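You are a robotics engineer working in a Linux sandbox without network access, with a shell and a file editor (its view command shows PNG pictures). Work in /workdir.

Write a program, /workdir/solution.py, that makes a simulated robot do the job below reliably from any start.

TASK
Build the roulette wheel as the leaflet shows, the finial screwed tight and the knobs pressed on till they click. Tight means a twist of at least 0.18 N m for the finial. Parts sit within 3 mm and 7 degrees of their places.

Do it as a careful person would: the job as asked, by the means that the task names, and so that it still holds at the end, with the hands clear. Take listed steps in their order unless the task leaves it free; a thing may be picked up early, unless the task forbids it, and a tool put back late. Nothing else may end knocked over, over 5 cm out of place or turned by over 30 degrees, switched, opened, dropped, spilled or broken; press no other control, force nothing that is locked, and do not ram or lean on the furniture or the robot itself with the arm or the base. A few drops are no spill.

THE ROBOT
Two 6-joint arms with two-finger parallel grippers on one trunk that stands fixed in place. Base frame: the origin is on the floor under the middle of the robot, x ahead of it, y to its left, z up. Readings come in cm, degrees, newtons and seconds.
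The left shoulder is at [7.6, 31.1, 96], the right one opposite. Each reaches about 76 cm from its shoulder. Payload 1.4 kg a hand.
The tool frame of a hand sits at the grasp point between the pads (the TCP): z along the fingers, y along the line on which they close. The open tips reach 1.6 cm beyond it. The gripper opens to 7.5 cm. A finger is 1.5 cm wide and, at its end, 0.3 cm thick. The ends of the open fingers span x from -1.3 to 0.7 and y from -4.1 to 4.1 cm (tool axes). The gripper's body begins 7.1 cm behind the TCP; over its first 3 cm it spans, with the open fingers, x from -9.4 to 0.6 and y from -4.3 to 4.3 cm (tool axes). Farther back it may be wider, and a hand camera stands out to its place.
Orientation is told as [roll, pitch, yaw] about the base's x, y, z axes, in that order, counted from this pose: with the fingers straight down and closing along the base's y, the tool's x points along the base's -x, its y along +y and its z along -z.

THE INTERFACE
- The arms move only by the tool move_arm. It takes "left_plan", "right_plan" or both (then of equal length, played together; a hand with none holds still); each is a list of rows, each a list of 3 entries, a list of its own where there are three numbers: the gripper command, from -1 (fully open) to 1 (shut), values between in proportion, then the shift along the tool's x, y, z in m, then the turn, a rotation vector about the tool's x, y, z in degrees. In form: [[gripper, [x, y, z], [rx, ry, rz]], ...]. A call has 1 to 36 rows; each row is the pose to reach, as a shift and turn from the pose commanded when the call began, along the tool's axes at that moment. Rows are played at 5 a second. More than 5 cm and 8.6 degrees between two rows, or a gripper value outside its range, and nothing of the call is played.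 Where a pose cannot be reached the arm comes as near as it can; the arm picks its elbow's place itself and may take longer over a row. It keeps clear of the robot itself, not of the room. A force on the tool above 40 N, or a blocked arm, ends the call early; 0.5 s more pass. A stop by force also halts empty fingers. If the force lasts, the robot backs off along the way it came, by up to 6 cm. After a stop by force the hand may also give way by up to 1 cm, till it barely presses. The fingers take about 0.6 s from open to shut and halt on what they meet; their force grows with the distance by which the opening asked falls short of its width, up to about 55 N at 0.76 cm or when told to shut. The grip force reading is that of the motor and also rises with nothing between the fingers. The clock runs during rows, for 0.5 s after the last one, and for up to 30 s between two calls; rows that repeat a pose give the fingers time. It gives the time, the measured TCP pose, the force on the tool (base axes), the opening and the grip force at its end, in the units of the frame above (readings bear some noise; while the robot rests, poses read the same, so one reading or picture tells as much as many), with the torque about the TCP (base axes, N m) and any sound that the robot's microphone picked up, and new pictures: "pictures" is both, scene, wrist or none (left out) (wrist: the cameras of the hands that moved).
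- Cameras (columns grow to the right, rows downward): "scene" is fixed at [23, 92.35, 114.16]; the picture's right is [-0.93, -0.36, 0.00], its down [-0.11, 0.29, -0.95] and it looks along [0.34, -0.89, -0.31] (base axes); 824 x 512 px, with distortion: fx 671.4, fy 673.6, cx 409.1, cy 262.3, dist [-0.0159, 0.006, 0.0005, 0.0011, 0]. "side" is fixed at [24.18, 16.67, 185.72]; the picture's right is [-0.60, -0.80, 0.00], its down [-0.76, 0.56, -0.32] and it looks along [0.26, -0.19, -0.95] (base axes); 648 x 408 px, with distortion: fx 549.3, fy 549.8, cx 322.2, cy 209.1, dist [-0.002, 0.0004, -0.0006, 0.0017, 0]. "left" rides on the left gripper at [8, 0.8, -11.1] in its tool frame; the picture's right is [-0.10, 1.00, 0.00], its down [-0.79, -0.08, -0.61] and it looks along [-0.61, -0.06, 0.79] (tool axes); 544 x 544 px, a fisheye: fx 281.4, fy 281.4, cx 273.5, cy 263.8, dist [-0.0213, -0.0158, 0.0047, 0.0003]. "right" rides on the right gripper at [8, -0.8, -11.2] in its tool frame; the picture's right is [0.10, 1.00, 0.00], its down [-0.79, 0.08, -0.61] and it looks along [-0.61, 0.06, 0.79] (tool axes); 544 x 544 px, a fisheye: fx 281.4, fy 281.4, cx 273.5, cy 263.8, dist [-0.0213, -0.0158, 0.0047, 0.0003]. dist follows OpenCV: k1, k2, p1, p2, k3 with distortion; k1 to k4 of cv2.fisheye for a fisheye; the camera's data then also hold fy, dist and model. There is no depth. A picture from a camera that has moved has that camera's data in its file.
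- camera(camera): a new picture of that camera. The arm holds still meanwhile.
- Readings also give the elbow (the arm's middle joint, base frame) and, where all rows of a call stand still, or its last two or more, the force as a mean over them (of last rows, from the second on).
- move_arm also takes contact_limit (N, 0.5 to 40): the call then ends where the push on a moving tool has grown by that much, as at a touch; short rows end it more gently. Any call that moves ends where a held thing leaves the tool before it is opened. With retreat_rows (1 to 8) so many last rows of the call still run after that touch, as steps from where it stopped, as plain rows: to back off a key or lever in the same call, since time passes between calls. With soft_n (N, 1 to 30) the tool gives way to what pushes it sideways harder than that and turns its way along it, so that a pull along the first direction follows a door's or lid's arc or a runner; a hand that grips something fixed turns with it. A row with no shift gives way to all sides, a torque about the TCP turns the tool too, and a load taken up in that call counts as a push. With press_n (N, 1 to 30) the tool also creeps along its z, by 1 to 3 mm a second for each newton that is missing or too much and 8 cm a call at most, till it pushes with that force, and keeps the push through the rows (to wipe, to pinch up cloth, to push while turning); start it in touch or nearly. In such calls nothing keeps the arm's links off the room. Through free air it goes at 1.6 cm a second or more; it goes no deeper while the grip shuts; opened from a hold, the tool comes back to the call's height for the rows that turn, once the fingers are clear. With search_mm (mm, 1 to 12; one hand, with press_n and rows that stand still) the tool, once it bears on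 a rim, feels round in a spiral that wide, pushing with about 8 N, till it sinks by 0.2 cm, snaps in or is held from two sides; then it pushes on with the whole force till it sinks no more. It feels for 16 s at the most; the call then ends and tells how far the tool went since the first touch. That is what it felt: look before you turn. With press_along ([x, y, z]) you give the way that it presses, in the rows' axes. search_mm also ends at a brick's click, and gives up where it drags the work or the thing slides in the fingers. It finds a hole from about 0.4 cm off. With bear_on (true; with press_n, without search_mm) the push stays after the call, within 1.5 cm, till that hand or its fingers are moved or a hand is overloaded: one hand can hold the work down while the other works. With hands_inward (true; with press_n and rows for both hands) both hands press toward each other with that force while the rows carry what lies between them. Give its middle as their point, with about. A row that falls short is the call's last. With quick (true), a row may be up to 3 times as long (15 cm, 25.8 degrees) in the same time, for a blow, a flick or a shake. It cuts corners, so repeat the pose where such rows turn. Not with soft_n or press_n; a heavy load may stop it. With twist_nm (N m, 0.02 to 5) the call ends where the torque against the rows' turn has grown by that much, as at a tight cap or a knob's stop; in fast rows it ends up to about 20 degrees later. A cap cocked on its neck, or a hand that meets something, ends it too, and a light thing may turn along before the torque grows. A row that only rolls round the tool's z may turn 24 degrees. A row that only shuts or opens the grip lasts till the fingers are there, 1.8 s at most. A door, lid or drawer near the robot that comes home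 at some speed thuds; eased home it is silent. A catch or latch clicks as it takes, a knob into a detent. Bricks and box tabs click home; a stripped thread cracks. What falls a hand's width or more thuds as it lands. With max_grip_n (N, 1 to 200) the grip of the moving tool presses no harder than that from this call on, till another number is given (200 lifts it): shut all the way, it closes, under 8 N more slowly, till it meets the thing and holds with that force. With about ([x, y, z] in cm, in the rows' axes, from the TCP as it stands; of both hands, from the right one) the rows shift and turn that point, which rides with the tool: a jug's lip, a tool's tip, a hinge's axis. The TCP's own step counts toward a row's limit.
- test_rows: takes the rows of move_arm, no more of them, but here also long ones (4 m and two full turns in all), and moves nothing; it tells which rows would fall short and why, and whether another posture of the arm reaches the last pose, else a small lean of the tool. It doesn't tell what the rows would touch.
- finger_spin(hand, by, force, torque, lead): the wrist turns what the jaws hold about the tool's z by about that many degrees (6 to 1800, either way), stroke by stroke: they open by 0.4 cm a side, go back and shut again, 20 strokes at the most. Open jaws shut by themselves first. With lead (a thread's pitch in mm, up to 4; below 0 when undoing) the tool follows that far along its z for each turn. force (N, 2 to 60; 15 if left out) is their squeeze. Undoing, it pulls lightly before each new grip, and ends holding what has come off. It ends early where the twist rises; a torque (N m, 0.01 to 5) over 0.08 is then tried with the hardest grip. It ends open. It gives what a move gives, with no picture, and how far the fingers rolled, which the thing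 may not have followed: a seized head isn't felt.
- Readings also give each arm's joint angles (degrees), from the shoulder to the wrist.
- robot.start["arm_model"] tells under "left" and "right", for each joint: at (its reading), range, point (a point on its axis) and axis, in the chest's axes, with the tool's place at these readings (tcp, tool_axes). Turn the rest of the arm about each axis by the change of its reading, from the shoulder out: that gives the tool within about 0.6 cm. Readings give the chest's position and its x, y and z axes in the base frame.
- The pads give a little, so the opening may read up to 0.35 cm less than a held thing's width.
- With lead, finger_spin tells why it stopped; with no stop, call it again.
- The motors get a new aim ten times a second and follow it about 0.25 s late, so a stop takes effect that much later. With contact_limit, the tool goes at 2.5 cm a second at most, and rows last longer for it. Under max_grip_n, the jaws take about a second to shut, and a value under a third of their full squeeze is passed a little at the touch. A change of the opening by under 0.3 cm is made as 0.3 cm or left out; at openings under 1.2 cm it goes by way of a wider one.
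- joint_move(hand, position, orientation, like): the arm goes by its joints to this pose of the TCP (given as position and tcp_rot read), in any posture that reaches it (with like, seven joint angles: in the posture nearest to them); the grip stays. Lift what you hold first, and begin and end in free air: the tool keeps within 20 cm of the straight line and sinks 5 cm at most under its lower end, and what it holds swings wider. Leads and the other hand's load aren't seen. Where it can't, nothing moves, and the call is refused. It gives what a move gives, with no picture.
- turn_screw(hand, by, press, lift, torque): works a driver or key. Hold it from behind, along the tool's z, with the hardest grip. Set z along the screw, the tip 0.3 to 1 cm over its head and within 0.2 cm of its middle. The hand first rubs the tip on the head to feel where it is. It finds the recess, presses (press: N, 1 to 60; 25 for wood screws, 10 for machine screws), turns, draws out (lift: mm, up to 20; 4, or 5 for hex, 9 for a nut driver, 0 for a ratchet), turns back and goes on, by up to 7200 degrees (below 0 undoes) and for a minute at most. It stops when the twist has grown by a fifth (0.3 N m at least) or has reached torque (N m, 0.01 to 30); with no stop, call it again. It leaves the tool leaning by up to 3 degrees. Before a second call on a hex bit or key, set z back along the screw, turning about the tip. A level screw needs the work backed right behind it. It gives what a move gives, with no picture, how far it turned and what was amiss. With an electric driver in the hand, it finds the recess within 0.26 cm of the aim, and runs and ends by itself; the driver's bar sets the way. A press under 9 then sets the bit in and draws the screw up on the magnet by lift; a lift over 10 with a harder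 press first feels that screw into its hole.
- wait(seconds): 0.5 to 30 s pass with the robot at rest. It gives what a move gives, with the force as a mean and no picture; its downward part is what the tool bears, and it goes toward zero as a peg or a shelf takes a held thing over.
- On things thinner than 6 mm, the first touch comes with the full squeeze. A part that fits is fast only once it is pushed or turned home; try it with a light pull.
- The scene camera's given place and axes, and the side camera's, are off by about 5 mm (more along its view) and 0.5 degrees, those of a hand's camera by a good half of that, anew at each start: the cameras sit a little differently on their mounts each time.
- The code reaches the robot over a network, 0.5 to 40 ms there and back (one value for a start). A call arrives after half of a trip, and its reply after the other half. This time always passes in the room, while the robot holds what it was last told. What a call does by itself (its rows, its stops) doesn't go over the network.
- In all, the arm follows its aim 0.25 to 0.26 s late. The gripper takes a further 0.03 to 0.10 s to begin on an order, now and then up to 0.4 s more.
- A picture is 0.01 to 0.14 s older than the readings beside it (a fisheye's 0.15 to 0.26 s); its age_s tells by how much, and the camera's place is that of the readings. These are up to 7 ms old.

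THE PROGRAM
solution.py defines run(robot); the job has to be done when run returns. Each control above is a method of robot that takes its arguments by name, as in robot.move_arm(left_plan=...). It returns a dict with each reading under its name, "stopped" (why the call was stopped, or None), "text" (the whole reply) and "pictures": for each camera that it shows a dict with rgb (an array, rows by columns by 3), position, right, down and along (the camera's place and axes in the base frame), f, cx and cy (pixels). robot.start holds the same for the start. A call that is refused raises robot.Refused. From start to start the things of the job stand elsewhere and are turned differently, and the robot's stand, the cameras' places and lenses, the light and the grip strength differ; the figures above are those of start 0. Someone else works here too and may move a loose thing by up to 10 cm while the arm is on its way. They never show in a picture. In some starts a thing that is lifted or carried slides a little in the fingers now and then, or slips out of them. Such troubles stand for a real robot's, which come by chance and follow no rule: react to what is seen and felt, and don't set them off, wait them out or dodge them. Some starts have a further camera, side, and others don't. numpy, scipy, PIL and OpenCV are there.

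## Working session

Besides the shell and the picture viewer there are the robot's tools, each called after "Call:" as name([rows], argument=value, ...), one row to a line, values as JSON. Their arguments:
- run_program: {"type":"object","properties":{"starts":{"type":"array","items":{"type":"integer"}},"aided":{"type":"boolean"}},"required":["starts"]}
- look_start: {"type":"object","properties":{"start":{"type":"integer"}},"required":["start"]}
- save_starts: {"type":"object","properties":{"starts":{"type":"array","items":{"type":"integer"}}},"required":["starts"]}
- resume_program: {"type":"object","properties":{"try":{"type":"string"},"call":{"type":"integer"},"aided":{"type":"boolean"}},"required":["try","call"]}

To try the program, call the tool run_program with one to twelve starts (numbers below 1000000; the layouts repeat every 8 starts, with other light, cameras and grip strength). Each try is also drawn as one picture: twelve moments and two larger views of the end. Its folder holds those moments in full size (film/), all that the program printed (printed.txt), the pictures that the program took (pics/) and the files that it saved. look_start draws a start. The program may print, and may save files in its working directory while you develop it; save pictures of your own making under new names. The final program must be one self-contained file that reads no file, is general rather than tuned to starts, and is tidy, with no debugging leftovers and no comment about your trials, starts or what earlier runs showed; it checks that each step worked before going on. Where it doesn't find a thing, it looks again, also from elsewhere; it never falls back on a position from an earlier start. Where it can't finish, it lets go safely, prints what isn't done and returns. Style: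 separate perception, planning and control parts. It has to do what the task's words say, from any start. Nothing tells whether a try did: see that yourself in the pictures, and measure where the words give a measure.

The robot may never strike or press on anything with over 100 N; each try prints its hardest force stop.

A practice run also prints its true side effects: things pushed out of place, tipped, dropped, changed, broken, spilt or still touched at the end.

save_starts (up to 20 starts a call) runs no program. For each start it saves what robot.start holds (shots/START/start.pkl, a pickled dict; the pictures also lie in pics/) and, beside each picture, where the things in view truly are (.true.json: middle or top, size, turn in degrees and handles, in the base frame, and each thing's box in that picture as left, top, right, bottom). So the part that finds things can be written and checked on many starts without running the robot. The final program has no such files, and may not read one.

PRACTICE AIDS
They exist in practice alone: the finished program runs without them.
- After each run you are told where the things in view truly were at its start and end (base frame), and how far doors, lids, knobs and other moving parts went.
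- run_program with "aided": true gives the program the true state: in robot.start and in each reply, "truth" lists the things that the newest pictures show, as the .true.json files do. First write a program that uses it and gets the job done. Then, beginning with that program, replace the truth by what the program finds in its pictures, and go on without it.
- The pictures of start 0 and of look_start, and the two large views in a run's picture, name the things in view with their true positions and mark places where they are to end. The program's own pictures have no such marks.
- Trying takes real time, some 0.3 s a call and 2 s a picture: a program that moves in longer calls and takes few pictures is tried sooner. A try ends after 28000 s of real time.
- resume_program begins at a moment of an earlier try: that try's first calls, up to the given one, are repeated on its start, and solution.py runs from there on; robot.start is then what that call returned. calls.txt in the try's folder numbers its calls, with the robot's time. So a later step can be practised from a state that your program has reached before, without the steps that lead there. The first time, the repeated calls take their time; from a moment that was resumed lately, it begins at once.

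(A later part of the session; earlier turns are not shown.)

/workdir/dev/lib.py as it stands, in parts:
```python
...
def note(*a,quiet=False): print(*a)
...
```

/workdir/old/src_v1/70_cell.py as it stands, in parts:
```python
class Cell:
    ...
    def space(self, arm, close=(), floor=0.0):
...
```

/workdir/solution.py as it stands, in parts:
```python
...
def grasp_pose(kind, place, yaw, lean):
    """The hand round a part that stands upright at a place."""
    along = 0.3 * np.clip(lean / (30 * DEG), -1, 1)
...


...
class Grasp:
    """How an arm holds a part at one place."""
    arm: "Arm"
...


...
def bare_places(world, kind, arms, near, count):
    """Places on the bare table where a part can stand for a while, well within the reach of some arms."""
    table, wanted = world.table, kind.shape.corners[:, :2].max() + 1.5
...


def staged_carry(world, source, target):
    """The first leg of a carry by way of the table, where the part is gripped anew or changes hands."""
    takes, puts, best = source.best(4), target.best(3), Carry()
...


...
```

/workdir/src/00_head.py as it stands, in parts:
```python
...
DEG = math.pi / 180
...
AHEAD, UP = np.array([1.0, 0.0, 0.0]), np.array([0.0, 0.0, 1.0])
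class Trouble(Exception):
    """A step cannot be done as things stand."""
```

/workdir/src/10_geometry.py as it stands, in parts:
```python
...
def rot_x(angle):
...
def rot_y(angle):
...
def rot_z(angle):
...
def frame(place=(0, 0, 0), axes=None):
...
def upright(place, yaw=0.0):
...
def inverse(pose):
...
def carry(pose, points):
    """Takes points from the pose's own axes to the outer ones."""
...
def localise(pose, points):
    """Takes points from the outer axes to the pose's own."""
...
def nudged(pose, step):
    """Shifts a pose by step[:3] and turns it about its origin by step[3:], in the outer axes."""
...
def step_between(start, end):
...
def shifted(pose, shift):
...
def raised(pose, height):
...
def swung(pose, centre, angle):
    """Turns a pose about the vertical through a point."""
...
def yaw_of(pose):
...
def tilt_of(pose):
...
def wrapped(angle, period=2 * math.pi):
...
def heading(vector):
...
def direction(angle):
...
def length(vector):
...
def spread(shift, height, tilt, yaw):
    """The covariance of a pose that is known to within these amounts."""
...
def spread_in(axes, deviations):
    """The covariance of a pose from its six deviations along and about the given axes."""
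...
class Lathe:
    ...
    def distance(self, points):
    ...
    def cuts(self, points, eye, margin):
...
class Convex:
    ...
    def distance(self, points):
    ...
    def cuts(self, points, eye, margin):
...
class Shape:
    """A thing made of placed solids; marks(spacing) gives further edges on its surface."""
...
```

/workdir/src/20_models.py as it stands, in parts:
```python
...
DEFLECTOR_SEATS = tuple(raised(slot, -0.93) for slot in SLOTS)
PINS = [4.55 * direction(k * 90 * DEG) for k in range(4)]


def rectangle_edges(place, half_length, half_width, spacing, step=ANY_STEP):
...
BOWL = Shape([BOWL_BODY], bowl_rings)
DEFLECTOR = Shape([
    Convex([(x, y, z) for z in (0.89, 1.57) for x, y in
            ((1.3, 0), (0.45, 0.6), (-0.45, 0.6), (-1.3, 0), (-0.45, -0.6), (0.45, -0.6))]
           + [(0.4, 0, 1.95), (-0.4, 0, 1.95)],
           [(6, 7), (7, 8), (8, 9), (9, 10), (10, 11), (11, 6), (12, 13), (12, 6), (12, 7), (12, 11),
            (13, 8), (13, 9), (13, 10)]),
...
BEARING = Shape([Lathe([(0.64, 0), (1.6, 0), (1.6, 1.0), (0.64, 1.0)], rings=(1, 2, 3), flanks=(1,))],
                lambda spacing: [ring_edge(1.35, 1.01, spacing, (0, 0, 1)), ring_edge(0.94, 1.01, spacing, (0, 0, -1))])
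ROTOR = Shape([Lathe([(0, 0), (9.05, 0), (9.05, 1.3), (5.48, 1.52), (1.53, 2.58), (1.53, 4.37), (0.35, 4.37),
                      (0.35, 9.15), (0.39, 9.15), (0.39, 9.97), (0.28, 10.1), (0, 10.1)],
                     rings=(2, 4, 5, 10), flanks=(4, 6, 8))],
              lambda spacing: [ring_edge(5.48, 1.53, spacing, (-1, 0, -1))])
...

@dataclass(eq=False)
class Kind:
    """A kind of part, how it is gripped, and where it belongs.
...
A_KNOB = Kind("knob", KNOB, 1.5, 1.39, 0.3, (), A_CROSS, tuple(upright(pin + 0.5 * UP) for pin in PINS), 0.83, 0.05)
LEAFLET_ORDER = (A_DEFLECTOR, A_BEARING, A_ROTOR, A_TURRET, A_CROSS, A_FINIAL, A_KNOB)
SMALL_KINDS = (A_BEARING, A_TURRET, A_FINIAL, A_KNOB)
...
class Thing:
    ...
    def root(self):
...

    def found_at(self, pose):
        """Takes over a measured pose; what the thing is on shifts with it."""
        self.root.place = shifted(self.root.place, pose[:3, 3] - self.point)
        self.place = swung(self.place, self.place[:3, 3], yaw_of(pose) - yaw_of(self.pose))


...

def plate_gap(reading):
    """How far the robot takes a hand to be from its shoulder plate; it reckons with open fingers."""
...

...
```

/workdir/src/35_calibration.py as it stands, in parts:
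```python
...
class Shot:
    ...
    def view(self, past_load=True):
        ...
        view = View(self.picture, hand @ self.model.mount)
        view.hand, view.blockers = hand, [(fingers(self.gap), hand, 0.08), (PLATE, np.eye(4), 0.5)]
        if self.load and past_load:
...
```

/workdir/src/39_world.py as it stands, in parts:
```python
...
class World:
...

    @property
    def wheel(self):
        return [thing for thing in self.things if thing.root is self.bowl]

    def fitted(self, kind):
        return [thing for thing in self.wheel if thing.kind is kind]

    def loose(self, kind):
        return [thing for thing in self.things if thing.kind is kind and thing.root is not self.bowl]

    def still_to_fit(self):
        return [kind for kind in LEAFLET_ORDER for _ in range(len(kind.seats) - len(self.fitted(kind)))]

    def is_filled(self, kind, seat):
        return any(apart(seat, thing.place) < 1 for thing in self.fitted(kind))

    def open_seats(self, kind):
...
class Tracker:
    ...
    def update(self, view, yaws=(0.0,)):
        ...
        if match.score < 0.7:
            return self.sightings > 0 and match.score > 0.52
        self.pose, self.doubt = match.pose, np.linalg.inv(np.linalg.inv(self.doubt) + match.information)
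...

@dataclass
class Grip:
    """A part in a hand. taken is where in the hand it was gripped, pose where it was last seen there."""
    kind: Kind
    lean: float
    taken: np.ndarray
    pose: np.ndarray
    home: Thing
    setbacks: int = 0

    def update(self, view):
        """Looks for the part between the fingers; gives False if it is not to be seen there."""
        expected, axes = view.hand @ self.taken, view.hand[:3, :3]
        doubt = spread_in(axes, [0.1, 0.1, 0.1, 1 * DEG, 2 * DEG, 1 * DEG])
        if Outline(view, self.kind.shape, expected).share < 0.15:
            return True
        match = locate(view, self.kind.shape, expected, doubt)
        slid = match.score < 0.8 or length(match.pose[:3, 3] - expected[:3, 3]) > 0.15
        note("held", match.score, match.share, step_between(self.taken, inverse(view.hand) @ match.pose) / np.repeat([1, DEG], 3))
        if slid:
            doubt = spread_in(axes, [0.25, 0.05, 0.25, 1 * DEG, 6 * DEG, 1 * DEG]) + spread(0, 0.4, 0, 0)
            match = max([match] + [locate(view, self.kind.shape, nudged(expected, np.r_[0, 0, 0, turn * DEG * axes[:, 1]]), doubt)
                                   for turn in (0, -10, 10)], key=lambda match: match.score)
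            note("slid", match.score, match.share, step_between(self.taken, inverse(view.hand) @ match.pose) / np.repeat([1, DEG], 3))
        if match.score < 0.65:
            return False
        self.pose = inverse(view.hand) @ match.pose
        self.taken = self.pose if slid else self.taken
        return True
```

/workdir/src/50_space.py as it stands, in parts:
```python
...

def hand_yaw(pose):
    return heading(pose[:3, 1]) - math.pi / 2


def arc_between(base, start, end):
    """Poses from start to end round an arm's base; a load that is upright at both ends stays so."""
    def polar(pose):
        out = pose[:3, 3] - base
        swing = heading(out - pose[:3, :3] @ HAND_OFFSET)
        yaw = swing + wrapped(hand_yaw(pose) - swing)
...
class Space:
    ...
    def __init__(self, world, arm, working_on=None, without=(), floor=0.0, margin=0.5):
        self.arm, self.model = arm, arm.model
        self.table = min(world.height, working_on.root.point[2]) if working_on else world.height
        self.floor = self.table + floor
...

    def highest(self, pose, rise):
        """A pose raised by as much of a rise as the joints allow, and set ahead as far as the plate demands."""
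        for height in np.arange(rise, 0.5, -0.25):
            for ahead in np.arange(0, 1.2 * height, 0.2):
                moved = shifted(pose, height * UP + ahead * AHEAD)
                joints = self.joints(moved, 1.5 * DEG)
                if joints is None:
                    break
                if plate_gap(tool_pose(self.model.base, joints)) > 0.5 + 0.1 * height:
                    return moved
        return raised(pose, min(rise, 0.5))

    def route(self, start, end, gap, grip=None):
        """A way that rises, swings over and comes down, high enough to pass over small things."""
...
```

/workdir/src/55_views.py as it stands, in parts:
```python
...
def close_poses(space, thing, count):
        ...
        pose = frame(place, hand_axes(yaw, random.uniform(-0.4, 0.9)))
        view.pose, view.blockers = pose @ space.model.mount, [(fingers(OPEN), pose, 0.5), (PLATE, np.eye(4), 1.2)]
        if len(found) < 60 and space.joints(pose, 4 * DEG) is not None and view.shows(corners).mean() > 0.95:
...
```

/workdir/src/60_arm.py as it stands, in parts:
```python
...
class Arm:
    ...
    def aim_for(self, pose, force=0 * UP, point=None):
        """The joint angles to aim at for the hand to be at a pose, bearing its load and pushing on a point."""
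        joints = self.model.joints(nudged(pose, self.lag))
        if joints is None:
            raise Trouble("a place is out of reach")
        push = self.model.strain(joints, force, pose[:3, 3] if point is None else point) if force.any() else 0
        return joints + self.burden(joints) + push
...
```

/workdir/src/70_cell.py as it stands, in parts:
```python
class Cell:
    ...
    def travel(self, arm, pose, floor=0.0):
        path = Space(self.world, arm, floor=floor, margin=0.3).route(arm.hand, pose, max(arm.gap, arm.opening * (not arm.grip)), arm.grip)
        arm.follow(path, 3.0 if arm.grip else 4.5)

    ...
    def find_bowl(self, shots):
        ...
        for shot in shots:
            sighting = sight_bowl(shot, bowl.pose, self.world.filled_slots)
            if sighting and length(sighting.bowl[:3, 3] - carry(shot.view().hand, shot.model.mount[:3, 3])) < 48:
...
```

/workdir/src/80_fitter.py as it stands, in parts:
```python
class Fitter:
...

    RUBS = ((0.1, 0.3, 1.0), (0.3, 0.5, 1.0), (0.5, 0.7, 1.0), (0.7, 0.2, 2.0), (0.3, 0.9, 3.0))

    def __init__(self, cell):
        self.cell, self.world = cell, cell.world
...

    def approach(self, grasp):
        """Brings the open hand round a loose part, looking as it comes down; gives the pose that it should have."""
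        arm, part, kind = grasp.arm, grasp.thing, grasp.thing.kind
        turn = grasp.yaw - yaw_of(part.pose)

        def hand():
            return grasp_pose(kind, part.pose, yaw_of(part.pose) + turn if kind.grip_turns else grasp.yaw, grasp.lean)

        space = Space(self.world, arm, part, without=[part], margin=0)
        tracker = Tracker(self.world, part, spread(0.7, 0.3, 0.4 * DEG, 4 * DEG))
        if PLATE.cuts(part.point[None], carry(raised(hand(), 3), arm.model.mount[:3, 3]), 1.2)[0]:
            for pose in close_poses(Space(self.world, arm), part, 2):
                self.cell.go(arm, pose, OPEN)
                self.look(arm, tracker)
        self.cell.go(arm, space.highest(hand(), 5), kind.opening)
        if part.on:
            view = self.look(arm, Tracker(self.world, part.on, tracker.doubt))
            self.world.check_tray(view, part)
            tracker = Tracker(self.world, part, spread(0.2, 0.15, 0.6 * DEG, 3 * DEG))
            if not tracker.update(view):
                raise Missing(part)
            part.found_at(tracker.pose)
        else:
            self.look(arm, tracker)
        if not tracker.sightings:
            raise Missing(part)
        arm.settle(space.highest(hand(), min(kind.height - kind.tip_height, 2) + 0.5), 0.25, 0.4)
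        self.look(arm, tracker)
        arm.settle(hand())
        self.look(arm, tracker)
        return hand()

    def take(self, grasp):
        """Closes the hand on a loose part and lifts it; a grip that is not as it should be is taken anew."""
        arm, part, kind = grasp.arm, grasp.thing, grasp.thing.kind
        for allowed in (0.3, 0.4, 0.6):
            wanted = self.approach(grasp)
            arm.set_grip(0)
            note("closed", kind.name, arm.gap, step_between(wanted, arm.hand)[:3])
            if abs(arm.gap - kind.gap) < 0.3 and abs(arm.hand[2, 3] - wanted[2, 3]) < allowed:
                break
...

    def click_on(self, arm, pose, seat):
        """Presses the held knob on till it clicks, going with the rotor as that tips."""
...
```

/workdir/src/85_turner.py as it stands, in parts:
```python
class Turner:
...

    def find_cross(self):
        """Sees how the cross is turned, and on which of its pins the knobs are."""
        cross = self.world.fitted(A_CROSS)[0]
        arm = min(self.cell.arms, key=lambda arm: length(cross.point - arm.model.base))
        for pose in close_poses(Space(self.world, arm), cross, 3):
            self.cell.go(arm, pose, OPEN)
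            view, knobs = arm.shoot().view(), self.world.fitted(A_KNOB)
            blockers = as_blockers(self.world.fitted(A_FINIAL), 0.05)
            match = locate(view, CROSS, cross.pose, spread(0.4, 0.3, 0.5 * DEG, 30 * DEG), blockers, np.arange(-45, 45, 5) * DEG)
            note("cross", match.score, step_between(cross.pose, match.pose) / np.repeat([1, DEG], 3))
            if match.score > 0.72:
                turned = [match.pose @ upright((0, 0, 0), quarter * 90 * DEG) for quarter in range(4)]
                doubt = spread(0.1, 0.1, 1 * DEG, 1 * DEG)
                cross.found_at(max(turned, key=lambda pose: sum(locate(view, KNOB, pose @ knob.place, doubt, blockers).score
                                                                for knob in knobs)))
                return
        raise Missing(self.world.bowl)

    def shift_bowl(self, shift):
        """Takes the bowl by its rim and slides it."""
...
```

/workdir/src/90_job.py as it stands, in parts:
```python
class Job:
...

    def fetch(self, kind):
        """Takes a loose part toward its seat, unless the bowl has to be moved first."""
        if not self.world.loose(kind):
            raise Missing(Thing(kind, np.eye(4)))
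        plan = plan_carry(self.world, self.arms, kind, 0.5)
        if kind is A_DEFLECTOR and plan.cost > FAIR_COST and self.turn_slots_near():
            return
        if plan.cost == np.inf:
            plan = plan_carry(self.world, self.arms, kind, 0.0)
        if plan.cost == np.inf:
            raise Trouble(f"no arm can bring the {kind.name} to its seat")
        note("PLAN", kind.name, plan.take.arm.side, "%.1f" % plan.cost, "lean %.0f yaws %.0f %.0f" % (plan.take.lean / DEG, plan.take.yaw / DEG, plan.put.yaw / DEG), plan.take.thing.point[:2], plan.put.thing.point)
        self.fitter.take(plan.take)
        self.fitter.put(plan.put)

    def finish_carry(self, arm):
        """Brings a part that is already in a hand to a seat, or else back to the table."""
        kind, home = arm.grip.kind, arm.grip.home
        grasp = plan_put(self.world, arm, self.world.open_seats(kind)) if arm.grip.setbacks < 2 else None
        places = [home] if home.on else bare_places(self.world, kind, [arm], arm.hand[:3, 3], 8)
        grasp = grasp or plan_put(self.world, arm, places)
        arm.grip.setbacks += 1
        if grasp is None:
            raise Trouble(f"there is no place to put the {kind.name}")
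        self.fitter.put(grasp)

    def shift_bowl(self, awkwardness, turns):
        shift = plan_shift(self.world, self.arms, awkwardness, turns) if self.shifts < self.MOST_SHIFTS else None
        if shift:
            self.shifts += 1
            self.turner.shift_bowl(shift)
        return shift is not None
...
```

```bash
cd /workdir; rm -rf old/src_043; cp -r src old/src_043; python - <<'E'
import re
def sub(f,a,b,n=1):
    p='src/'+f; s=open(p).read(); assert s.count(a)>=1,(f,a); assert n==0 or s.count(a)==n,(f,a,s.count(a)); open(p,'w').write(s.replace(a,b))
# ---- models
s=open('src/20_models.py').read()
a=s.index('@dataclass(eq=False)\nclass Kind'); b=s.index('LEAFLET_ORDER =')
s=s[:a]+'''@lru_cache(maxsize=8)
def cross_with_knobs(pins):
    return Shape(CROSS.solids + [(KNOB.solids[0][0], KNOB_SEATS[pin]) for pin in pins])


@dataclass(eq=False)
class Kind:
    """A kind of part, how it is gripped, and where it belongs.

    It is gripped across width, with the finger tips at tip_height over its origin; the opening then
    reads gap. Its seats count from a part of the kind base, and it first meets that part entry above them.
    Its weight is in N. Once fallen, it lies turned by one of its falls and is gripped at the height waist.
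    """
    name: str
    shape: Shape
    width: float = 0.0
    gap: float = 0.0
    tip_height: float = 0.0
    base: "Kind" = None
    seats: tuple = ()
    entry: float = 0.0
    weight: float = 0.0
    falls: tuple = ()
    waist: float = 0.0

    @property
    def opening(self):
        return self.width + 1.4

    @property
    def height(self):
        return self.shape.corners[:, 2].max()

    def resting(self, point, axes):
        """Its pose when, turned to some axes, it rests on a level surface with its waist over a point."""
        return frame(point - axes[:, 2] * (self.waist, self.waist, 0) - (self.shape.corners @ axes[2]).min() * UP, axes)


def on_axis(height):
    return (upright(height * UP),)


def rolled(*angles):
    return tuple(rot_x(angle * DEG) for angle in angles)


A_BOWL, A_TRAY, A_STRANGER = Kind("bowl", BOWL), Kind("tray", TRAY), Kind("stranger", TURRET)
A_DEFLECTOR = Kind("deflector", DEFLECTOR, 1.2, 1.07, 1.07, A_BOWL, DEFLECTOR_SEATS, 0.93, 0.1,
                   (*rolled(90, 148, 69), rot_y(50 * DEG)), 1.23)
A_BEARING = Kind("bearing", BEARING, 3.2, 2.87, 0.2, A_BOWL, on_axis(1.0), 3.3, 0.4, rolled(90), 0.9)
A_ROTOR = Kind("rotor", ROTOR, 0.7, 0.7, 6.3, A_BOWL, on_axis(2.0), 2.3, 4.35)
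A_TURRET = Kind("turret", TURRET, 2.4, 2.06, 1.2, A_ROTOR, on_axis(4.4), 5.7, 0.9, rolled(98, 180), 3.0)
A_CROSS = Kind("cross", CROSS, 2.4, 2.15, 0.25, A_ROTOR, on_axis(7.8), 2.3, 0.7)
A_FINIAL = Kind("finial", FINIAL, 2.6, 2.45, 0.3, A_ROTOR, on_axis(9.7), 0.4, 0.55, rolled(90), 0.9)
A_KNOB = Kind("knob", KNOB, 1.5, 1.39, 0.3, A_CROSS, KNOB_SEATS, 0.83, 0.1, rolled(90), 0.85)
'''+s[b:]
s=s.replace('''PINS = [4.55 * direction(k * 90 * DEG) for k in range(4)]
''','''PINS = [4.55 * direction(k * 90 * DEG) for k in range(4)]
KNOB_SEATS = tuple(upright(pin + 0.5 * UP) for pin in PINS)
''')
s=s.replace('''    def found_at(self, pose):
        """Takes over a measured pose; what the thing is on shifts with it."""
        self.root.place = shifted(self.root.place, pose[:3, 3] - self.point)
        self.place = swung(self.place, self.place[:3, 3], yaw_of(pose) - yaw_of(self.pose))
''','''    @property
    def fallen(self):
        return tilt_of(self.place) > 3 * DEG

    @property
    def underside(self):
        return carry(self.pose, self.kind.shape.corners)[:, 2].min()

    def found_at(self, pose):
        """Takes over a measured pose; what the thing is on shifts with it."""
        if self.fallen:
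            self.place = pose
        else:
            self.root.place = shifted(self.root.place, pose[:3, 3] - self.point)
            self.place = swung(self.place, self.place[:3, 3], yaw_of(pose) - yaw_of(self.pose))
''')
s=s.replace('''def plate_gap(reading):''','''def hand_yaw(pose):
    return heading(pose[:3, 1]) - math.pi / 2


def hand_lean(pose):
    return math.atan2(pose[:3, 2] @ direction(hand_yaw(pose)), -pose[2, 2])


def plate_gap(reading):''')
open('src/20_models.py','w').write(s)
sub('50_space.py','''def hand_yaw(pose):
    return heading(pose[:3, 1]) - math.pi / 2


''','')
sub('50_space.py','min(world.height, working_on.root.point[2])','min(world.height, working_on.root.underside)')
s=open('src/50_space.py').read()
a=s.index('    def highest'); b=s.index('    def route')
s=s[:a]+'''    def highest(self, pose, rise):
        """A pose raised by as much of a rise as the joints allow, kept off the plate and within the arm's stretch."""
        inward = direction(heading(self.model.base - pose[:3, 3]))
        for height in np.arange(rise, 0.5, -0.25):
            for shift in [*np.outer(np.arange(0, 1.2 * height, 0.2), AHEAD), 0.3 * height * inward]:
                moved = shifted(pose, height * UP + shift)
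                joints = self.joints(moved, 1.5 * DEG)
                if joints is not None and plate_gap(tool_pose(self.model.base, joints)) > 0.5 + 0.1 * height:
                    return moved
        return raised(pose, min(rise, 0.5))

'''+s[b:]
open('src/50_space.py','w').write(s)
sub('35_calibration.py','(PLATE, np.eye(4), 0.5)]','(PLATE, np.eye(4), 1.2)]')
# ---- world
s=open('src/39_world.py').read()
a=s.index('@dataclass\nclass Grip')
s=s[:a]+'''@dataclass
class Grip:
    """A part in a hand, gripped across some width. taken is its place in the hand at first, pose as last seen."""
    kind: Kind
    width: float
    taken: np.ndarray
    pose: np.ndarray
    home: Thing
    setbacks: int = 0

    def update(self, view):
        """Looks for the part between the fingers, where it may have slid; gives False if it is not to be seen there."""
        expected, axes, shape = view.hand @ self.taken, view.hand[:3, :3], self.kind.shape
        if Outline(view, shape, expected).share < 0.15:
            return True
        firm = locate(view, shape, expected, spread_in(axes, [0.1, 0.1, 0.1, 1 * DEG, 2 * DEG, 1 * DEG]))
        note("held", firm.score, firm.share, step_between(self.taken, inverse(view.hand) @ firm.pose) / np.repeat([1, DEG], 3))
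        doubt = spread_in(axes, [0.25, 0.05, 0.25, 1 * DEG, 5 * DEG, 1 * DEG]) + spread(0, 0.3, 0, 0)
        starts = [nudged(expected, np.r_[0, 0, 0, turn * DEG * axes[:, 1]]) for turn in (0, -10, 10)]
        slid = [locate(view, shape, start, doubt) for start in starts if firm.score < 0.87]
        match = max([firm] + [match for match, odds in zip(slid, (0.08, 0.14, 0.14)) if match.score > firm.score + odds],
                    key=lambda match: match.score)
        if match.score < 0.6:
            return False
        self.pose = inverse(view.hand) @ match.pose
        if match is not firm or length(match.pose[:3, 3] - expected[:3, 3]) > 0.2:
            note("SLID", match.score, match.share, step_between(self.taken, self.pose) / np.repeat([1, DEG], 3))
            self.taken = self.pose
        return True
'''
s=s.replace('''    @property
    def filled_slots(self):
        return tuple(k for k, seat in enumerate(DEFLECTOR_SEATS) if self.is_filled(A_DEFLECTOR, seat))
''','''    def filled(self, kind):
        """The numbers of the seats that have got a part of a kind."""
        return tuple(k for k, seat in enumerate(kind.seats) if self.is_filled(kind, seat))
''').replace('self.world.filled_slots','self.world.filled(A_DEFLECTOR)')
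s=s.replace('''            return self.sightings > 0 and match.score > 0.52''','''            return self.sightings > 0 and (match.score > 0.52 or match.share < 0.3)''')
open('src/39_world.py','w').write(s)
sub('70_cell.py','self.world.filled_slots','self.world.filled(A_DEFLECTOR)')
E
cat > src/52_grasps.py <<'E'
# ---- how to hold a part, and by which arm ----------------------------------------------

LEANS = np.array([10, 5, 15, 0, 20, 25, -5, 30, -10, 35, -15, 40, -20, 45, -25, 50, -30, 55]) * DEG
FALLEN_LEANS = np.array([50, 47, 53, 56, 40, 30, 70, 90, 105, 120, 135]) * DEG
FAIR_COST, KNOB_PUSH = 6.0, 20.0


def grasp_pose(kind, place, yaw, lean):
    """The hand round a part that stands upright at a place."""
    along = 0.3 * np.clip(lean / (30 * DEG), -1, 1)
    axes = hand_axes(yaw, lean)
    height = kind.tip_height + (FINGER_FRONT - abs(along)) * abs(math.sin(lean))
    return frame(place[:3, 3] + height * UP - axes @ (along, 0, FINGER_TIP), axes)


def lean_cost(lean):
    return (abs(lean - 10 * DEG) / (20 * DEG)) ** 1.5


@dataclass(eq=False)
class Hold:
    """The pose of a hand in the axes of a part that it grips across some width."""
    pose: np.ndarray
    width: float

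    @property
    def opening(self):
        return self.width + 1.4

    def turned(self, angle):
        return Hold(upright((0, 0, 0), angle) @ self.pose, self.width)


@lru_cache(maxsize=None)
def usual_holds(kind):
    return [Hold(grasp_pose(kind, np.eye(4), 0, lean), kind.width) for lean in LEANS]


@lru_cache(maxsize=None)
def fallen_holds(kind):
    """Holds round the waist of a part that lies on its side; a deflector may also be taken by its ends."""
    ways = [(0, kind.width)] + [(90 * DEG, np.ptp(DEFLECTOR.corners[:, 0]))] * (kind is A_DEFLECTOR)
    holds = []
    for (yaw, width), lean in itertools.product(ways, FALLEN_LEANS):
        depth = np.clip((kind.width / 2 - 0.12 - FINGER_FRONT * abs(math.cos(lean))) / math.sin(lean), 0.1, 0.5)
        axes = hand_axes(yaw, lean)
        holds.append(Hold(frame(kind.waist * UP + (depth - FINGER_TIP) * axes[:, 2], axes), width))
    return holds


@dataclass
class Grasp:
    """How an arm holds a part at one place."""
    arm: "Arm"
    thing: Thing
    hold: Hold
    cost: float = np.inf

    @property
    def pose(self):
        return self.thing.pose @ self.hold.pose


class Reach:
    """One arm's best grasp with each hold, at a part that is to be taken or a place that is to get one."""

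    def __init__(self, world, arm, thing, margin=0.5):
        self.arm, self.thing, self.kind, self.known = arm, thing, thing.kind, {}
        self.space = Space(world, arm, thing, without=[thing], margin=margin)
        self.present = thing in world.things
        self.seat = not self.present and thing.root is world.bowl

    def __getitem__(self, hold):
        if hold not in self.known:
            grasps = [Grasp(self.arm, self.thing, hold.turned(turn)) for turn in self.turns(hold)]
            for grasp in grasps:
                grasp.cost = self.posture_cost(grasp.pose)
            grasps = sorted((grasp for grasp in grasps if grasp.cost < np.inf), key=lambda grasp: grasp.cost)
            self.known[hold] = next(filter(self.is_clear, grasps), Grasp(self.arm, self.thing, hold))
        return self.known[hold]

    def turns(self, hold):
        """By how much a hold may be turned about the part's axis."""
        thing = self.thing
        if self.kind is A_DEFLECTOR and (self.present or thing.on or thing.fallen):
            return 0, math.pi
        if thing.fallen and tilt_of(thing.pose) < 170 * DEG:
            yaws = heading(thing.pose[2, :3]) + np.array([0, math.pi])
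        elif self.kind is A_CROSS and self.present:
            yaws = np.arange(45, 360, 90) * DEG
        else:
            yaws = heading(localise(thing.pose, 2 * thing.point - self.arm.model.base)) + np.arange(-120, 121, 15) * DEG
        return yaws - hand_yaw(hold.pose)

    def best(self, count=1):
        """The cheapest grasps at an upright part."""
        grasps = []
        for hold in usual_holds(self.kind):
            if len(grasps) < count or lean_cost(hand_lean(hold.pose)) < grasps[count - 1].cost:
                grasps = sorted(grasps + [self[hold]], key=lambda grasp: grasp.cost)
        return [grasp for grasp in grasps[:count] if grasp.cost < np.inf]

    def posture_cost(self, pose):
        model, point = self.arm.model, self.thing.point
        joints = self.space.joints(pose, 3 * DEG) if abs(pose[2, 1]) < 0.4 and pose[2, 2] < -0.4 else None
        if joints is None:
            return np.inf
        play = np.minimum(joints - JOINT_LOW, JOINT_HIGH - joints) / np.array([10, 10, 35, 8, 15, 15]) / DEG
        cost = lean_cost(hand_lean(pose)) + 0.3 * joints[5] ** 2 + 2 * np.square(np.maximum(0, 1 - play)).sum()
        cost += (max(0, -joints[2] - 30 * DEG) / (20 * DEG)) ** 2
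        cost += 3 * behind_plate(model, raised(pose, 3), point + self.kind.tip_height * UP)
        cost += 1.5 * max(0, 1.8 - plate_gap(tool_pose(model.base, joints)))
        if self.seat and self.kind is A_KNOB:
            strength = model.strength(pose, point)
            cost += max(0, 28 - strength) / 4 if strength > KNOB_PUSH else np.inf
        return cost

    def is_clear(self, grasp):
        pose, opening = grasp.pose, grasp.hold.opening
        if self.space.room(pose, opening) < 0:
            return False
        above = raised(pose, self.kind.entry + 1) if self.seat else self.space.highest(pose, 2)
        _, aside, _ = localise(pose, above[:3, 3])
        return (above[2, 3] > pose[2, 3] + 1.3 and abs(aside) < 0.35 + 2 * abs(pose[2, 1])
                and self.space.room(above, opening, reserve=2 * DEG) >= 0)


def behind_plate(model, hand, point):
    return PLATE.cuts(point[None], carry(hand, model.mount[:3, 3]), 1.2)[0]


@dataclass
class Carry:
    take: Grasp = None
    put: Grasp = None
    cost: float = np.inf


def cheapest(options, default=Carry()):
    return min((option for option in options if option.cost < np.inf), key=lambda option: option.cost, default=default)


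def direct_carry(source, target, holds):
    best = Carry()
    for hold in holds:
        least = 0 if source.thing.fallen else 2 * lean_cost(hand_lean(hold.pose))
        if least < best.cost and source[hold].cost < best.cost:
            best = cheapest([best, Carry(source[hold], target[hold], source[hold].cost + target[hold].cost)])
    return best


def bare_places(world, kind, arms, near, count, room_wanted=5.0):
    """Places on the bare table where a part can stand for a while, well within the reach of some arms."""
    table, radius = world.table, kind.shape.corners[:, :2].max() + 1.5
    bare = table.top & (table.bare | table.under(BOWL, world.bowl.pose, 2))
    free = cv2.distanceTransform(bare.astype(np.uint8), cv2.DIST_L2, 3) * table.PACE
    points = table.points[::8, ::8][free[::8, ::8] > radius]
    room = np.min([thing.kind.shape.distance(localise(thing.pose, points + 0.5 * UP)) for thing in world.things], axis=0)
    room = np.minimum(room, points[:, 0] - 20) - radius
    points, room = points[room > 0.5], room[room > 0.5]
    costs = sum(np.square(np.linalg.norm(points - arm.model.base, axis=1) - 47) for arm in arms) / 40
    costs += np.linalg.norm(points - near, axis=1) / 20 + np.maximum(0, room_wanted - room)
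    chosen = []
    for point in points[np.argsort(costs)]:
        if len(chosen) < count and all(length(point - other) > 5 for other in chosen):
            chosen.append(point)
    return [Thing(kind, upright(point)) for point in chosen]


def staged_carry(world, source, target):
    """The first leg of a carry by way of the table, where the part is gripped anew or changes hands."""
    takes, puts, best = source.best(4), target.best(3), Carry()
    arms = source.arm, target.arm
    for place in bare_places(world, source.kind, arms, target.thing.point, 5) if takes and puts else ():
        there, again = (Reach(world, arm, place) for arm in arms)
        first = cheapest(Carry(take, there[take.hold], take.cost + 0.3 * there[take.hold].cost) for take in takes)
        onward = min(put.cost + again[put.hold].cost for put in puts)
        best = cheapest([best, Carry(first.take, first.put, first.cost + onward + 2.5)])
    return best


def plan_carry(world, arms, kind, margin):
    """How to bring a loose, upright part of a kind to a seat, or at least nearer to one."""
    sources = [Reach(world, arm, part, margin) for arm in arms for part in world.loose(kind) if not part.fallen]
    targets = [Reach(world, arm, seat, margin) for arm in arms for seat in world.open_seats(kind)]
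    sources, targets = ([reach for reach in group if reach.best()] for group in (sources, targets))
    each = [cheapest(direct_carry(source, target, usual_holds(kind)) for source in sources if source.arm is target.arm)
            for target in targets]
    fair = [item for item in each if item.cost < FAIR_COST]
    if fair:
        return max(fair, key=lambda item: item.put.cost) if kind is A_DEFLECTOR else cheapest(fair)
    if not sources or not targets or any(source.thing.on for source in sources):
        return cheapest(each)
    source, target = (min(group, key=lambda reach: reach.best()[0].cost) for group in (sources, targets))
    return cheapest(each + [staged_carry(world, source, target)])


def plan_righting(world, arms, part):
    """How to stand a fallen part up on the table, or else lay it down where that can be done."""
    kind, holds, at_once, in_two = part.kind, fallen_holds(part.kind), [], []
    sources = [Reach(world, arm, part, -0.05) for arm in arms]
    pairs = [(source, Reach(world, source.arm, place)) for source in sources
             if any(source[hold].cost < np.inf for hold in holds)
             for place in bare_places(world, kind, [source.arm], part.point, 8, 9.0)]
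    at_once = cheapest(direct_carry(source, standing, holds) for source, standing in pairs)
    if at_once.cost < 3 * FAIR_COST:
        return at_once
    for (source, standing), yaw in itertools.product(pairs, np.arange(0, 360, 30) * DEG):
        lying = Reach(world, source.arm, Thing(kind, kind.resting(standing.thing.point, rot_z(yaw) @ kind.falls[0])))
        second = direct_carry(lying, standing, holds)
        if second.cost < 3 * FAIR_COST:
            first = direct_carry(source, lying, holds)
            in_two.append(Carry(first.take, first.put, first.cost + 2 * second.cost))
    return cheapest(in_two, at_once)


def plan_put(world, arm, places):
    """Where an arm can put the part that it holds: the best of some places, or None."""
    hold = Hold(inverse(arm.grip.pose), arm.grip.width)
    return cheapest((Reach(world, arm, place, 0.2)[hold] for place in places), None)
E
sed -i 's/    kind, holds, at_once, in_two = part.kind, fallen_holds(part.kind), \[\], \[\]/    kind, holds, in_two = part.kind, fallen_holds(part.kind), []/' src/52_grasps.py; grep -n "grip_turns\|\.lean\b" src/*.py
```

```text
src/53_wheel.py:28:                      for turn in A_DEFLECTOR.grip_turns)
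src/53_wheel.py:159:    yaws = free_yaws(world, worker, finial, stroke.lean)
src/53_wheel.py:161:    sweep = [body_balls(worker.model, worker.model.joints(grasp_pose(A_FINIAL, finial.pose, yaw, stroke.lean)), OPEN)
src/53_wheel.py:177:                              Brake(pose, point, strength, Stroke(worker, stroke.lean, yaws[first], yaws[first + span]))))
src/70_cell.py:23:            self.travel(arm, parking_pose(arm.model.base, arm.grip.lean if arm.grip else 5 * DEG), floor)
src/80_fitter.py:29:            return grasp_pose(kind, part.pose, yaw_of(part.pose) + turn if kind.grip_turns else grasp.yaw, grasp.lean)
src/80_fitter.py:70:        arm.grip = Grip(kind, grasp.lean, held, held, Thing(kind, part.place, part.on))
src/85_turner.py:35:        note("stroke", arm.side, stroke.lean / DEG, stroke.first / DEG, stroke.last / DEG)
src/85_turner.py:37:        hand, tracker = self.surround(arm, finial, stroke.last, stroke.lean)
src/85_turner.py:50:            return [arm.aim_for(grasp_pose(A_FINIAL, frame(row[1:] + height * UP), row[0], stroke.lean)) for row in rows]
src/85_turner.py:100:        hand, _ = self.surround(arm, finial, stroke.first, stroke.lean, tipped)
src/85_turner.py:122:        note("spin", arm.side, angle / DEG, stroke.span / DEG, stroke.lean / DEG)
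src/85_turner.py:124:        hand, _ = self.surround(arm, finial, stroke.first, stroke.lean)
src/90_job.py:55:        note("PLAN", kind.name, plan.take.arm.side, "%.1f" % plan.cost, "lean %.0f yaws %.0f %.0f" % (plan.take.lean / DEG, plan.take.yaw / DEG, plan.put.yaw / DEG), plan.take.thing.point[:2], plan.put.thing.point)
```

```bash
cd /workdir; python - <<'E'
def sub(f,a,b,n=1):
    p='src/'+f; s=open(p).read(); assert s.count(a)>=1,(f,a); assert n==0 or s.count(a)==n,(f,a,s.count(a)); open(p,'w').write(s.replace(a,b))
def span(f,a,b,new):
    p='src/'+f; s=open(p).read(); i=s.index(a); j=s.index(b,i) if b else len(s); open(p,'w').write(s[:i]+new+s[j:])
sub('53_wheel.py','for turn in A_DEFLECTOR.grip_turns)','for turn in (0, math.pi))')
sub('60_arm.py','''        joints = self.model.joints(nudged(pose, self.lag))
        if joints is None:
''','''        joints = self.model.joints(nudged(pose, self.lag))
        joints = self.model.joints(pose) if joints is None else joints
        if joints is None:
''')
sub('70_cell.py','''        path = Space(self.world, arm, floor=floor, margin=0.3).route(arm.hand, pose, max(arm.gap, arm.opening * (not arm.grip)), arm.grip)
''','''        space, arm.lag = Space(self.world, arm, floor=floor, margin=0.3), 0.3 * arm.lag
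        path = space.route(arm.hand, pose, max(arm.gap, arm.opening), arm.grip)
''')
sub('70_cell.py','''            self.travel(arm, parking_pose(arm.model.base, arm.grip.lean if arm.grip else 5 * DEG), floor)
''','''            lean = np.clip(hand_lean(arm.hand) if arm.grip else 0, 5 * DEG, 40 * DEG)
            self.travel(arm, parking_pose(arm.model.base, lean), floor)
''')
span('80_fitter.py','    def approach','    def click_on','''    def approach(self, grasp):
        """Brings the open hand round a loose part, looking as it comes down."""
        arm, part = grasp.arm, grasp.thing
        space = Space(self.world, arm, part, without=[part], margin=0)
        tracker = Tracker(self.world, part, spread(0.7, 0.3, (3 if part.fallen else 0.4) * DEG, 4 * DEG))
        if behind_plate(arm.model, raised(grasp.pose, 3), part.point):
            for pose in close_poses(Space(self.world, arm), part, 2):
                self.cell.go(arm, pose, OPEN)
                self.look(arm, tracker)
        self.cell.go(arm, space.highest(grasp.pose, 5), grasp.hold.opening)
        if part.on:
            view = self.look(arm, Tracker(self.world, part.on, tracker.doubt))
            self.world.check_tray(view, part)
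            tracker = Tracker(self.world, part, spread(0.2, 0.15, 0.6 * DEG, 3 * DEG))
            if not tracker.update(view):
                raise Missing(part)
            part.found_at(tracker.pose)
        else:
            self.look(arm, tracker)
        if not tracker.sightings:
            raise Missing(part)
        arm.settle(space.highest(grasp.pose, min(part.kind.height - part.kind.tip_height, 2) + 0.5), 0.25, 0.4)
        self.look(arm, tracker)
        arm.settle(grasp.pose)
        self.look(arm, tracker)

    def take(self, grasp):
        """Closes the hand on a loose part and lifts it; a grip that is not as it should be is taken anew."""
        arm, part, kind, hold = grasp.arm, grasp.thing, grasp.thing.kind, grasp.hold
        for allowed in (0.3, 0.4, 0.6):
            self.approach(grasp)
            arm.set_grip(0)
            note("closed", kind.name, arm.gap, step_between(grasp.pose, arm.hand)[:3])
            if abs(arm.gap - kind.gap + kind.width - hold.width) < 0.3 and abs(arm.hand[2, 3] - grasp.pose[2, 3]) < allowed:
                break
            arm.set_grip(hold.opening)
        else:
            self.cell.rise(arm, 3)
            raise Missing(part)
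        held = inverse(arm.hand) @ part.pose
        held[1, 3] = 0
        self.world.things.remove(part)
        arm.grip = Grip(kind, hold.width, held, held, part)
        self.cell.rise(arm, 2)
        self.look(arm)

    def let_go(self, arm, thing):
        """Opens the hand, leaving a thing behind, and draws back a little."""
        opening, arm.grip = arm.grip.width + 1.4, None
        self.world.things.append(thing)
        arm.relax()
        arm.set_grip(opening)
        self.cell.rise(arm, min(thing.kind.height - thing.kind.tip_height, 2) + 1)

    @staticmethod
    def hand_for(grasp, place):
        """The hand's pose that has its part, as it truly sits in the fingers, at a place."""
        hold = inverse(grasp.arm.grip.pose)
        turn = wrapped(hand_yaw(grasp.hold.pose) - hand_yaw(hold))
        if grasp.thing.kind is A_DEFLECTOR and grasp.thing.on:
            turn = round(turn / math.pi) * math.pi
        return place @ upright((0, 0, 0), turn) @ hold

    def put(self, grasp):
        if grasp.thing.on is None:
            self.set_down(grasp)
        else:
            self.seat(grasp)

    def set_down(self, grasp):
        """Puts the held part on the table."""
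        arm, place = grasp.arm, grasp.thing
        self.cell.go(arm, raised(self.hand_for(grasp, place.pose), 2))
        arm.grip.update(arm.shoot().view(past_load=False))
        pose = self.hand_for(grasp, place.pose)
        arm.settle(raised(pose, 0.9), 0.2, 0.3)
        arm.feel(line_between(raised(pose, 0.9), raised(pose, -0.6), 0.17), 0, place.point)
        left_at = arm.hand @ arm.grip.pose
        note("set down", place.kind.name, step_between(place.pose, left_at)[:3], tilt_of(left_at) / DEG)
        self.let_go(arm, Thing(place.kind, left_at if place.fallen else upright(left_at[:3, 3], yaw_of(left_at))))

    def seat(self, grasp):
        """Lowers the held part into its seat, lets go, and sees that it sits there."""
        arm, seat, kind = grasp.arm, grasp.thing, grasp.thing.kind
        spins = np.array([0, -8, 8, -16, 16] if kind is A_KNOB else [0]) * DEG
        tracker = Tracker(self.world, seat.on, spread(0.5, 0.3, 0.4 * DEG, (4 if kind is A_KNOB else 2) * DEG))

        def hand():
            mouth = tracker.pose @ raised(seat.place, kind.entry)
            return self.hand_for(grasp, upright(mouth[:3, 3] - kind.entry * UP, yaw_of(mouth)))

        self.cell.go(arm, Space(self.world, arm).highest(hand(), kind.entry + (3.3 if kind is A_DEFLECTOR else 2.2)))
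        self.look(arm, tracker, yaws=spins)
        for ahead, aside in self.PROBES if kind is A_KNOB else [(0, 0)]:
            arm.settle(raised(hand(), kind.entry + 0.7), 0.15, 0.3)
            self.look(arm, tracker, yaws=spins)
            pose = self.enter(arm, shifted(hand(), rot_z(hand_yaw(hand())) @ (ahead, aside, 0)), kind)
            if pose is not None:
                break
            tracker.doubt = tracker.doubt + spread(0.05, 0.05, 0.2 * DEG, 4 * DEG)
        else:
            raise Trouble(f"the {kind.name} does not go into its seat")
        if kind is A_KNOB:
            self.click_on(arm, pose, seat)
        elif kind is A_FINIAL:
            self.start_thread(arm, pose, seat)
        yaw = yaw_of(arm.hand @ arm.grip.pose) - yaw_of(seat.on.pose)
        part = Thing(kind, seat.place if kind is A_DEFLECTOR else upright(seat.place[:3, 3], yaw), seat.on)
        self.let_go(arm, part)
        self.confirm(arm, part, tracker)

    def enter(self, arm, pose, kind):
        """Feels the held part down to a pose; where it stands on a rim or jams, it is rubbed round till it sinks.

        Gives the pose at which it went in, or None.
        """
        point, rubs = (pose @ arm.grip.pose)[:3, 3], list(self.RUBS[:1] if kind is A_KNOB else self.RUBS)
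        arm.settle(raised(pose, kind.entry + 0.45), 0.1, 0.3)
        arm.feel(line_between(raised(pose, kind.entry + 0.45), raised(pose, kind.entry - 0.5), 0.12), 0, point)
        before = np.inf
        while (height := arm.hand[2, 3] - pose[2, 3]) > 0.27:
            note("enter", kind.name, height, arm.hand[:2, 3] - pose[:2, 3], len(rubs))
            if height < kind.entry - 0.6:
                pose = shifted(pose, (arm.hand[:3, 3] - pose[:3, 3]) * (1, 1, 0))
            if height < min(before - 0.25, kind.entry - 0.3):
                arm.feel(line_between(raised(pose, height), raised(pose, max(height - 1.5, -0.1)), 0.17), 1.0, point)
            elif rubs:
                first, last, push = rubs.pop(0)
                arm.feel(spiral(raised(pose, height - 0.2), first, last), push, point)
            elif height < (0.35 if kind is A_KNOB else 0.5):
                break
            else:
                return None
            before = height
        note("entered", kind.name, height, arm.hand[:2, 3] - pose[:2, 3], len(rubs))
        return shifted(pose, (arm.hand[:3, 3] - pose[:3, 3]) * (1, 1, 0))

''')
sub('80_fitter.py','''(0.3, 0.9, 3.0))
''','''(0.3, 0.9, 3.0))
    PROBES = ((0.07, 0), (0.22, 0), (-0.1, 0), (0.07, 0.17), (0.07, -0.17))
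''')
span('85_turner.py','    def find_cross','    def shift_bowl','''    def find_cross(self):
        """Sees how the cross, with the knobs that it has so far, is turned."""
        cross, shape = self.world.fitted(A_CROSS)[0], cross_with_knobs(self.world.filled(A_KNOB))
        arm = min(self.cell.arms, key=lambda arm: length(cross.point - arm.model.base))
        doubt, blockers = spread(0.4, 0.3, 0.5 * DEG, 30 * DEG), as_blockers(self.world.fitted(A_FINIAL), 0.05)
        for pose in close_poses(Space(self.world, arm), cross, 4):
            self.cell.go(arm, pose, OPEN)
            view = arm.shoot().view()
            matches = [locate(view, shape, swung(cross.pose, cross.point, quarter * DEG), doubt, blockers,
                              np.arange(-45, 45, 5) * DEG) for quarter in (0, 90, 180, 270)]
            match = max(matches, key=lambda match: match.score + 0.04 * (match is matches[0]))
            note("cross", np.array([m.score for m in matches]), step_between(cross.pose, match.pose) / np.repeat([1, DEG], 3))
            if match.score > 0.72:
                cross.found_at(match.pose)
                return
        raise Missing(self.world.bowl)

''')
span('90_job.py','    def fetch','    def shift_bowl','''    def fetch(self, kind):
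        """Takes a loose part toward its seat, unless the bowl has to be moved or the part stood up first."""
        loose = self.world.loose(kind)
        if not loose:
            raise Missing(Thing(kind, np.eye(4)))
        if all(part.fallen for part in loose):
            plan = plan_righting(self.world, self.arms, loose[0])
        else:
            plan = plan_carry(self.world, self.arms, kind, 0.5)
            if kind is A_DEFLECTOR and plan.cost > FAIR_COST and any(part.on for part in loose) and self.turn_slots_near():
                return
            plan = plan if plan.take else plan_carry(self.world, self.arms, kind, -0.05)
        if not plan.take:
            raise Trouble(f"no arm can bring the {kind.name} to its seat")
        note("PLAN", kind.name, plan.take.arm.side, "%.1f" % plan.cost, "lean %.0f yaws %.0f %.0f" % (hand_lean(plan.take.pose) / DEG, hand_yaw(plan.take.pose) / DEG, hand_yaw(plan.put.pose) / DEG), plan.take.thing.point[:2], plan.put.thing.point)
        self.fitter.take(plan.take)
        self.fitter.put(plan.put)

    def finish_carry(self, arm):
        """Brings a part that is already in a hand to a seat, or else back to where it can be gripped anew."""
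        grip, tries = arm.grip, arm.grip.setbacks
        grip.setbacks += 1
        seats = self.world.open_seats(grip.kind) if tries < 2 and not grip.home.fallen else []
        places = bare_places(self.world, grip.kind, [arm], arm.hand[:3, 3], 12)
        for choice in (seats, [grip.home] if grip.home.on and tries < 3 else [], places[tries % 3::3], [grip.home]):
            grasp = plan_put(self.world, arm, choice)
            if grasp:
                return self.fitter.put(grasp)
        raise Trouble(f"there is no place to put the {grip.kind.name}")

''')
E
cat dev/t10.py
```

```text
exec(open('lib.py').read())
class FA: pass
for r in ['038_start104','038_start105','038_start106','038_start109','038_start110','038_start111']:
    M,shots,B=load_survey(r); W=World(); W.bowl=Thing(A_BOWL,B); W.height=B[2,3]; W.things=[W.bowl]; n=note; note=lambda *a,**k:0; W.take_stock(shots)
    A=[FA(),FA()]
    for a,m,o,s in zip(A,M,A[::-1],SIDES): a.model=m; a.other=o; a.side=s; a.grip=None
    print('==',r,B[:2,3],len(W.things)); shifts=0
    def shift(awk,turns):
        t=time.time(); s=plan_shift(W,A,awk,turns)
        print('  shift',s and (s.arm.side,s.goal[:2,3],round((yaw_of(s.goal)-yaw_of(W.bowl.pose))/DEG)),'%.1fs'%(time.time()-t))
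        if s: W.bowl.place=s.goal
        return s
    out=[]
    while W.still_to_fit():
        k=W.still_to_fit()[0]; t=time.time()
        if k is not A_DEFLECTOR and not middle_is_handy(W,A) and shift(middle_awkwardness(A[0]),np.array([0,-15,15])*DEG): continue
        if k is A_KNOB:
            f=W.fitted(A_FINIAL)[0]
            if not W.finial_tight:
                s=plan_stroke(W,A,f,130*DEG); f.place=upright(9*UP); s2=plan_stroke(W,A,f,100*DEG); b=plan_brakes(W,s2,f); W.finial_tight=True
                out.append('[stroke %s l%.0f %.0f brakes %d %.1fN %.1fs]'%(s.arm.side[0],s.lean/DEG,s.span/DEG,len(b),b[0].strength if b else 0,time.time()-t)); t=time.time()
            a=plan_spin(W,A)
            if a: c=W.fitted(A_CROSS)[0]; c.place=swung(c.place,c.place[:3,3],-a); out.append('spin%.0f'%(a/DEG)); continue
        p=plan_carry(W,A,k,.5)
        if k is A_DEFLECTOR and p.cost>FAIR_COST and shift(slots_awkwardness(A[1],W.open_seats(k)),np.arange(-60,61,15)*DEG): continue
        if p.cost==np.inf: out.append('tight'); p=plan_carry(W,A,k,0)
        if p.cost==np.inf:
            out.append('NO '+k.name)
            for th in W.loose(k)+W.open_seats(k): R=Reach(W,A[1],th,0); print('   ',th.point[:2],round(yaw_of(th.pose)/DEG),[round(l/DEG) for l in sorted(LEANS) if R[l].cost<9e9],'posture',[round(l/DEG) for l in sorted(LEANS) if min(R.posture_cost(y,l) for y in R.yaws)<9e9])
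            break
        out.append('%s%s %s l%.0f c%.1f %.0fs;'%(k.name[:3],'' if p.put.thing.on else '*',p.take.arm.side[0],p.take.lean/DEG,p.cost,time.time()-t))
        W.things.remove(p.take.thing); W.things.append(Thing(k,p.put.thing.place,p.put.thing.on))
        if len(out)>40: break
    print(' '.join(out)); note=n
```

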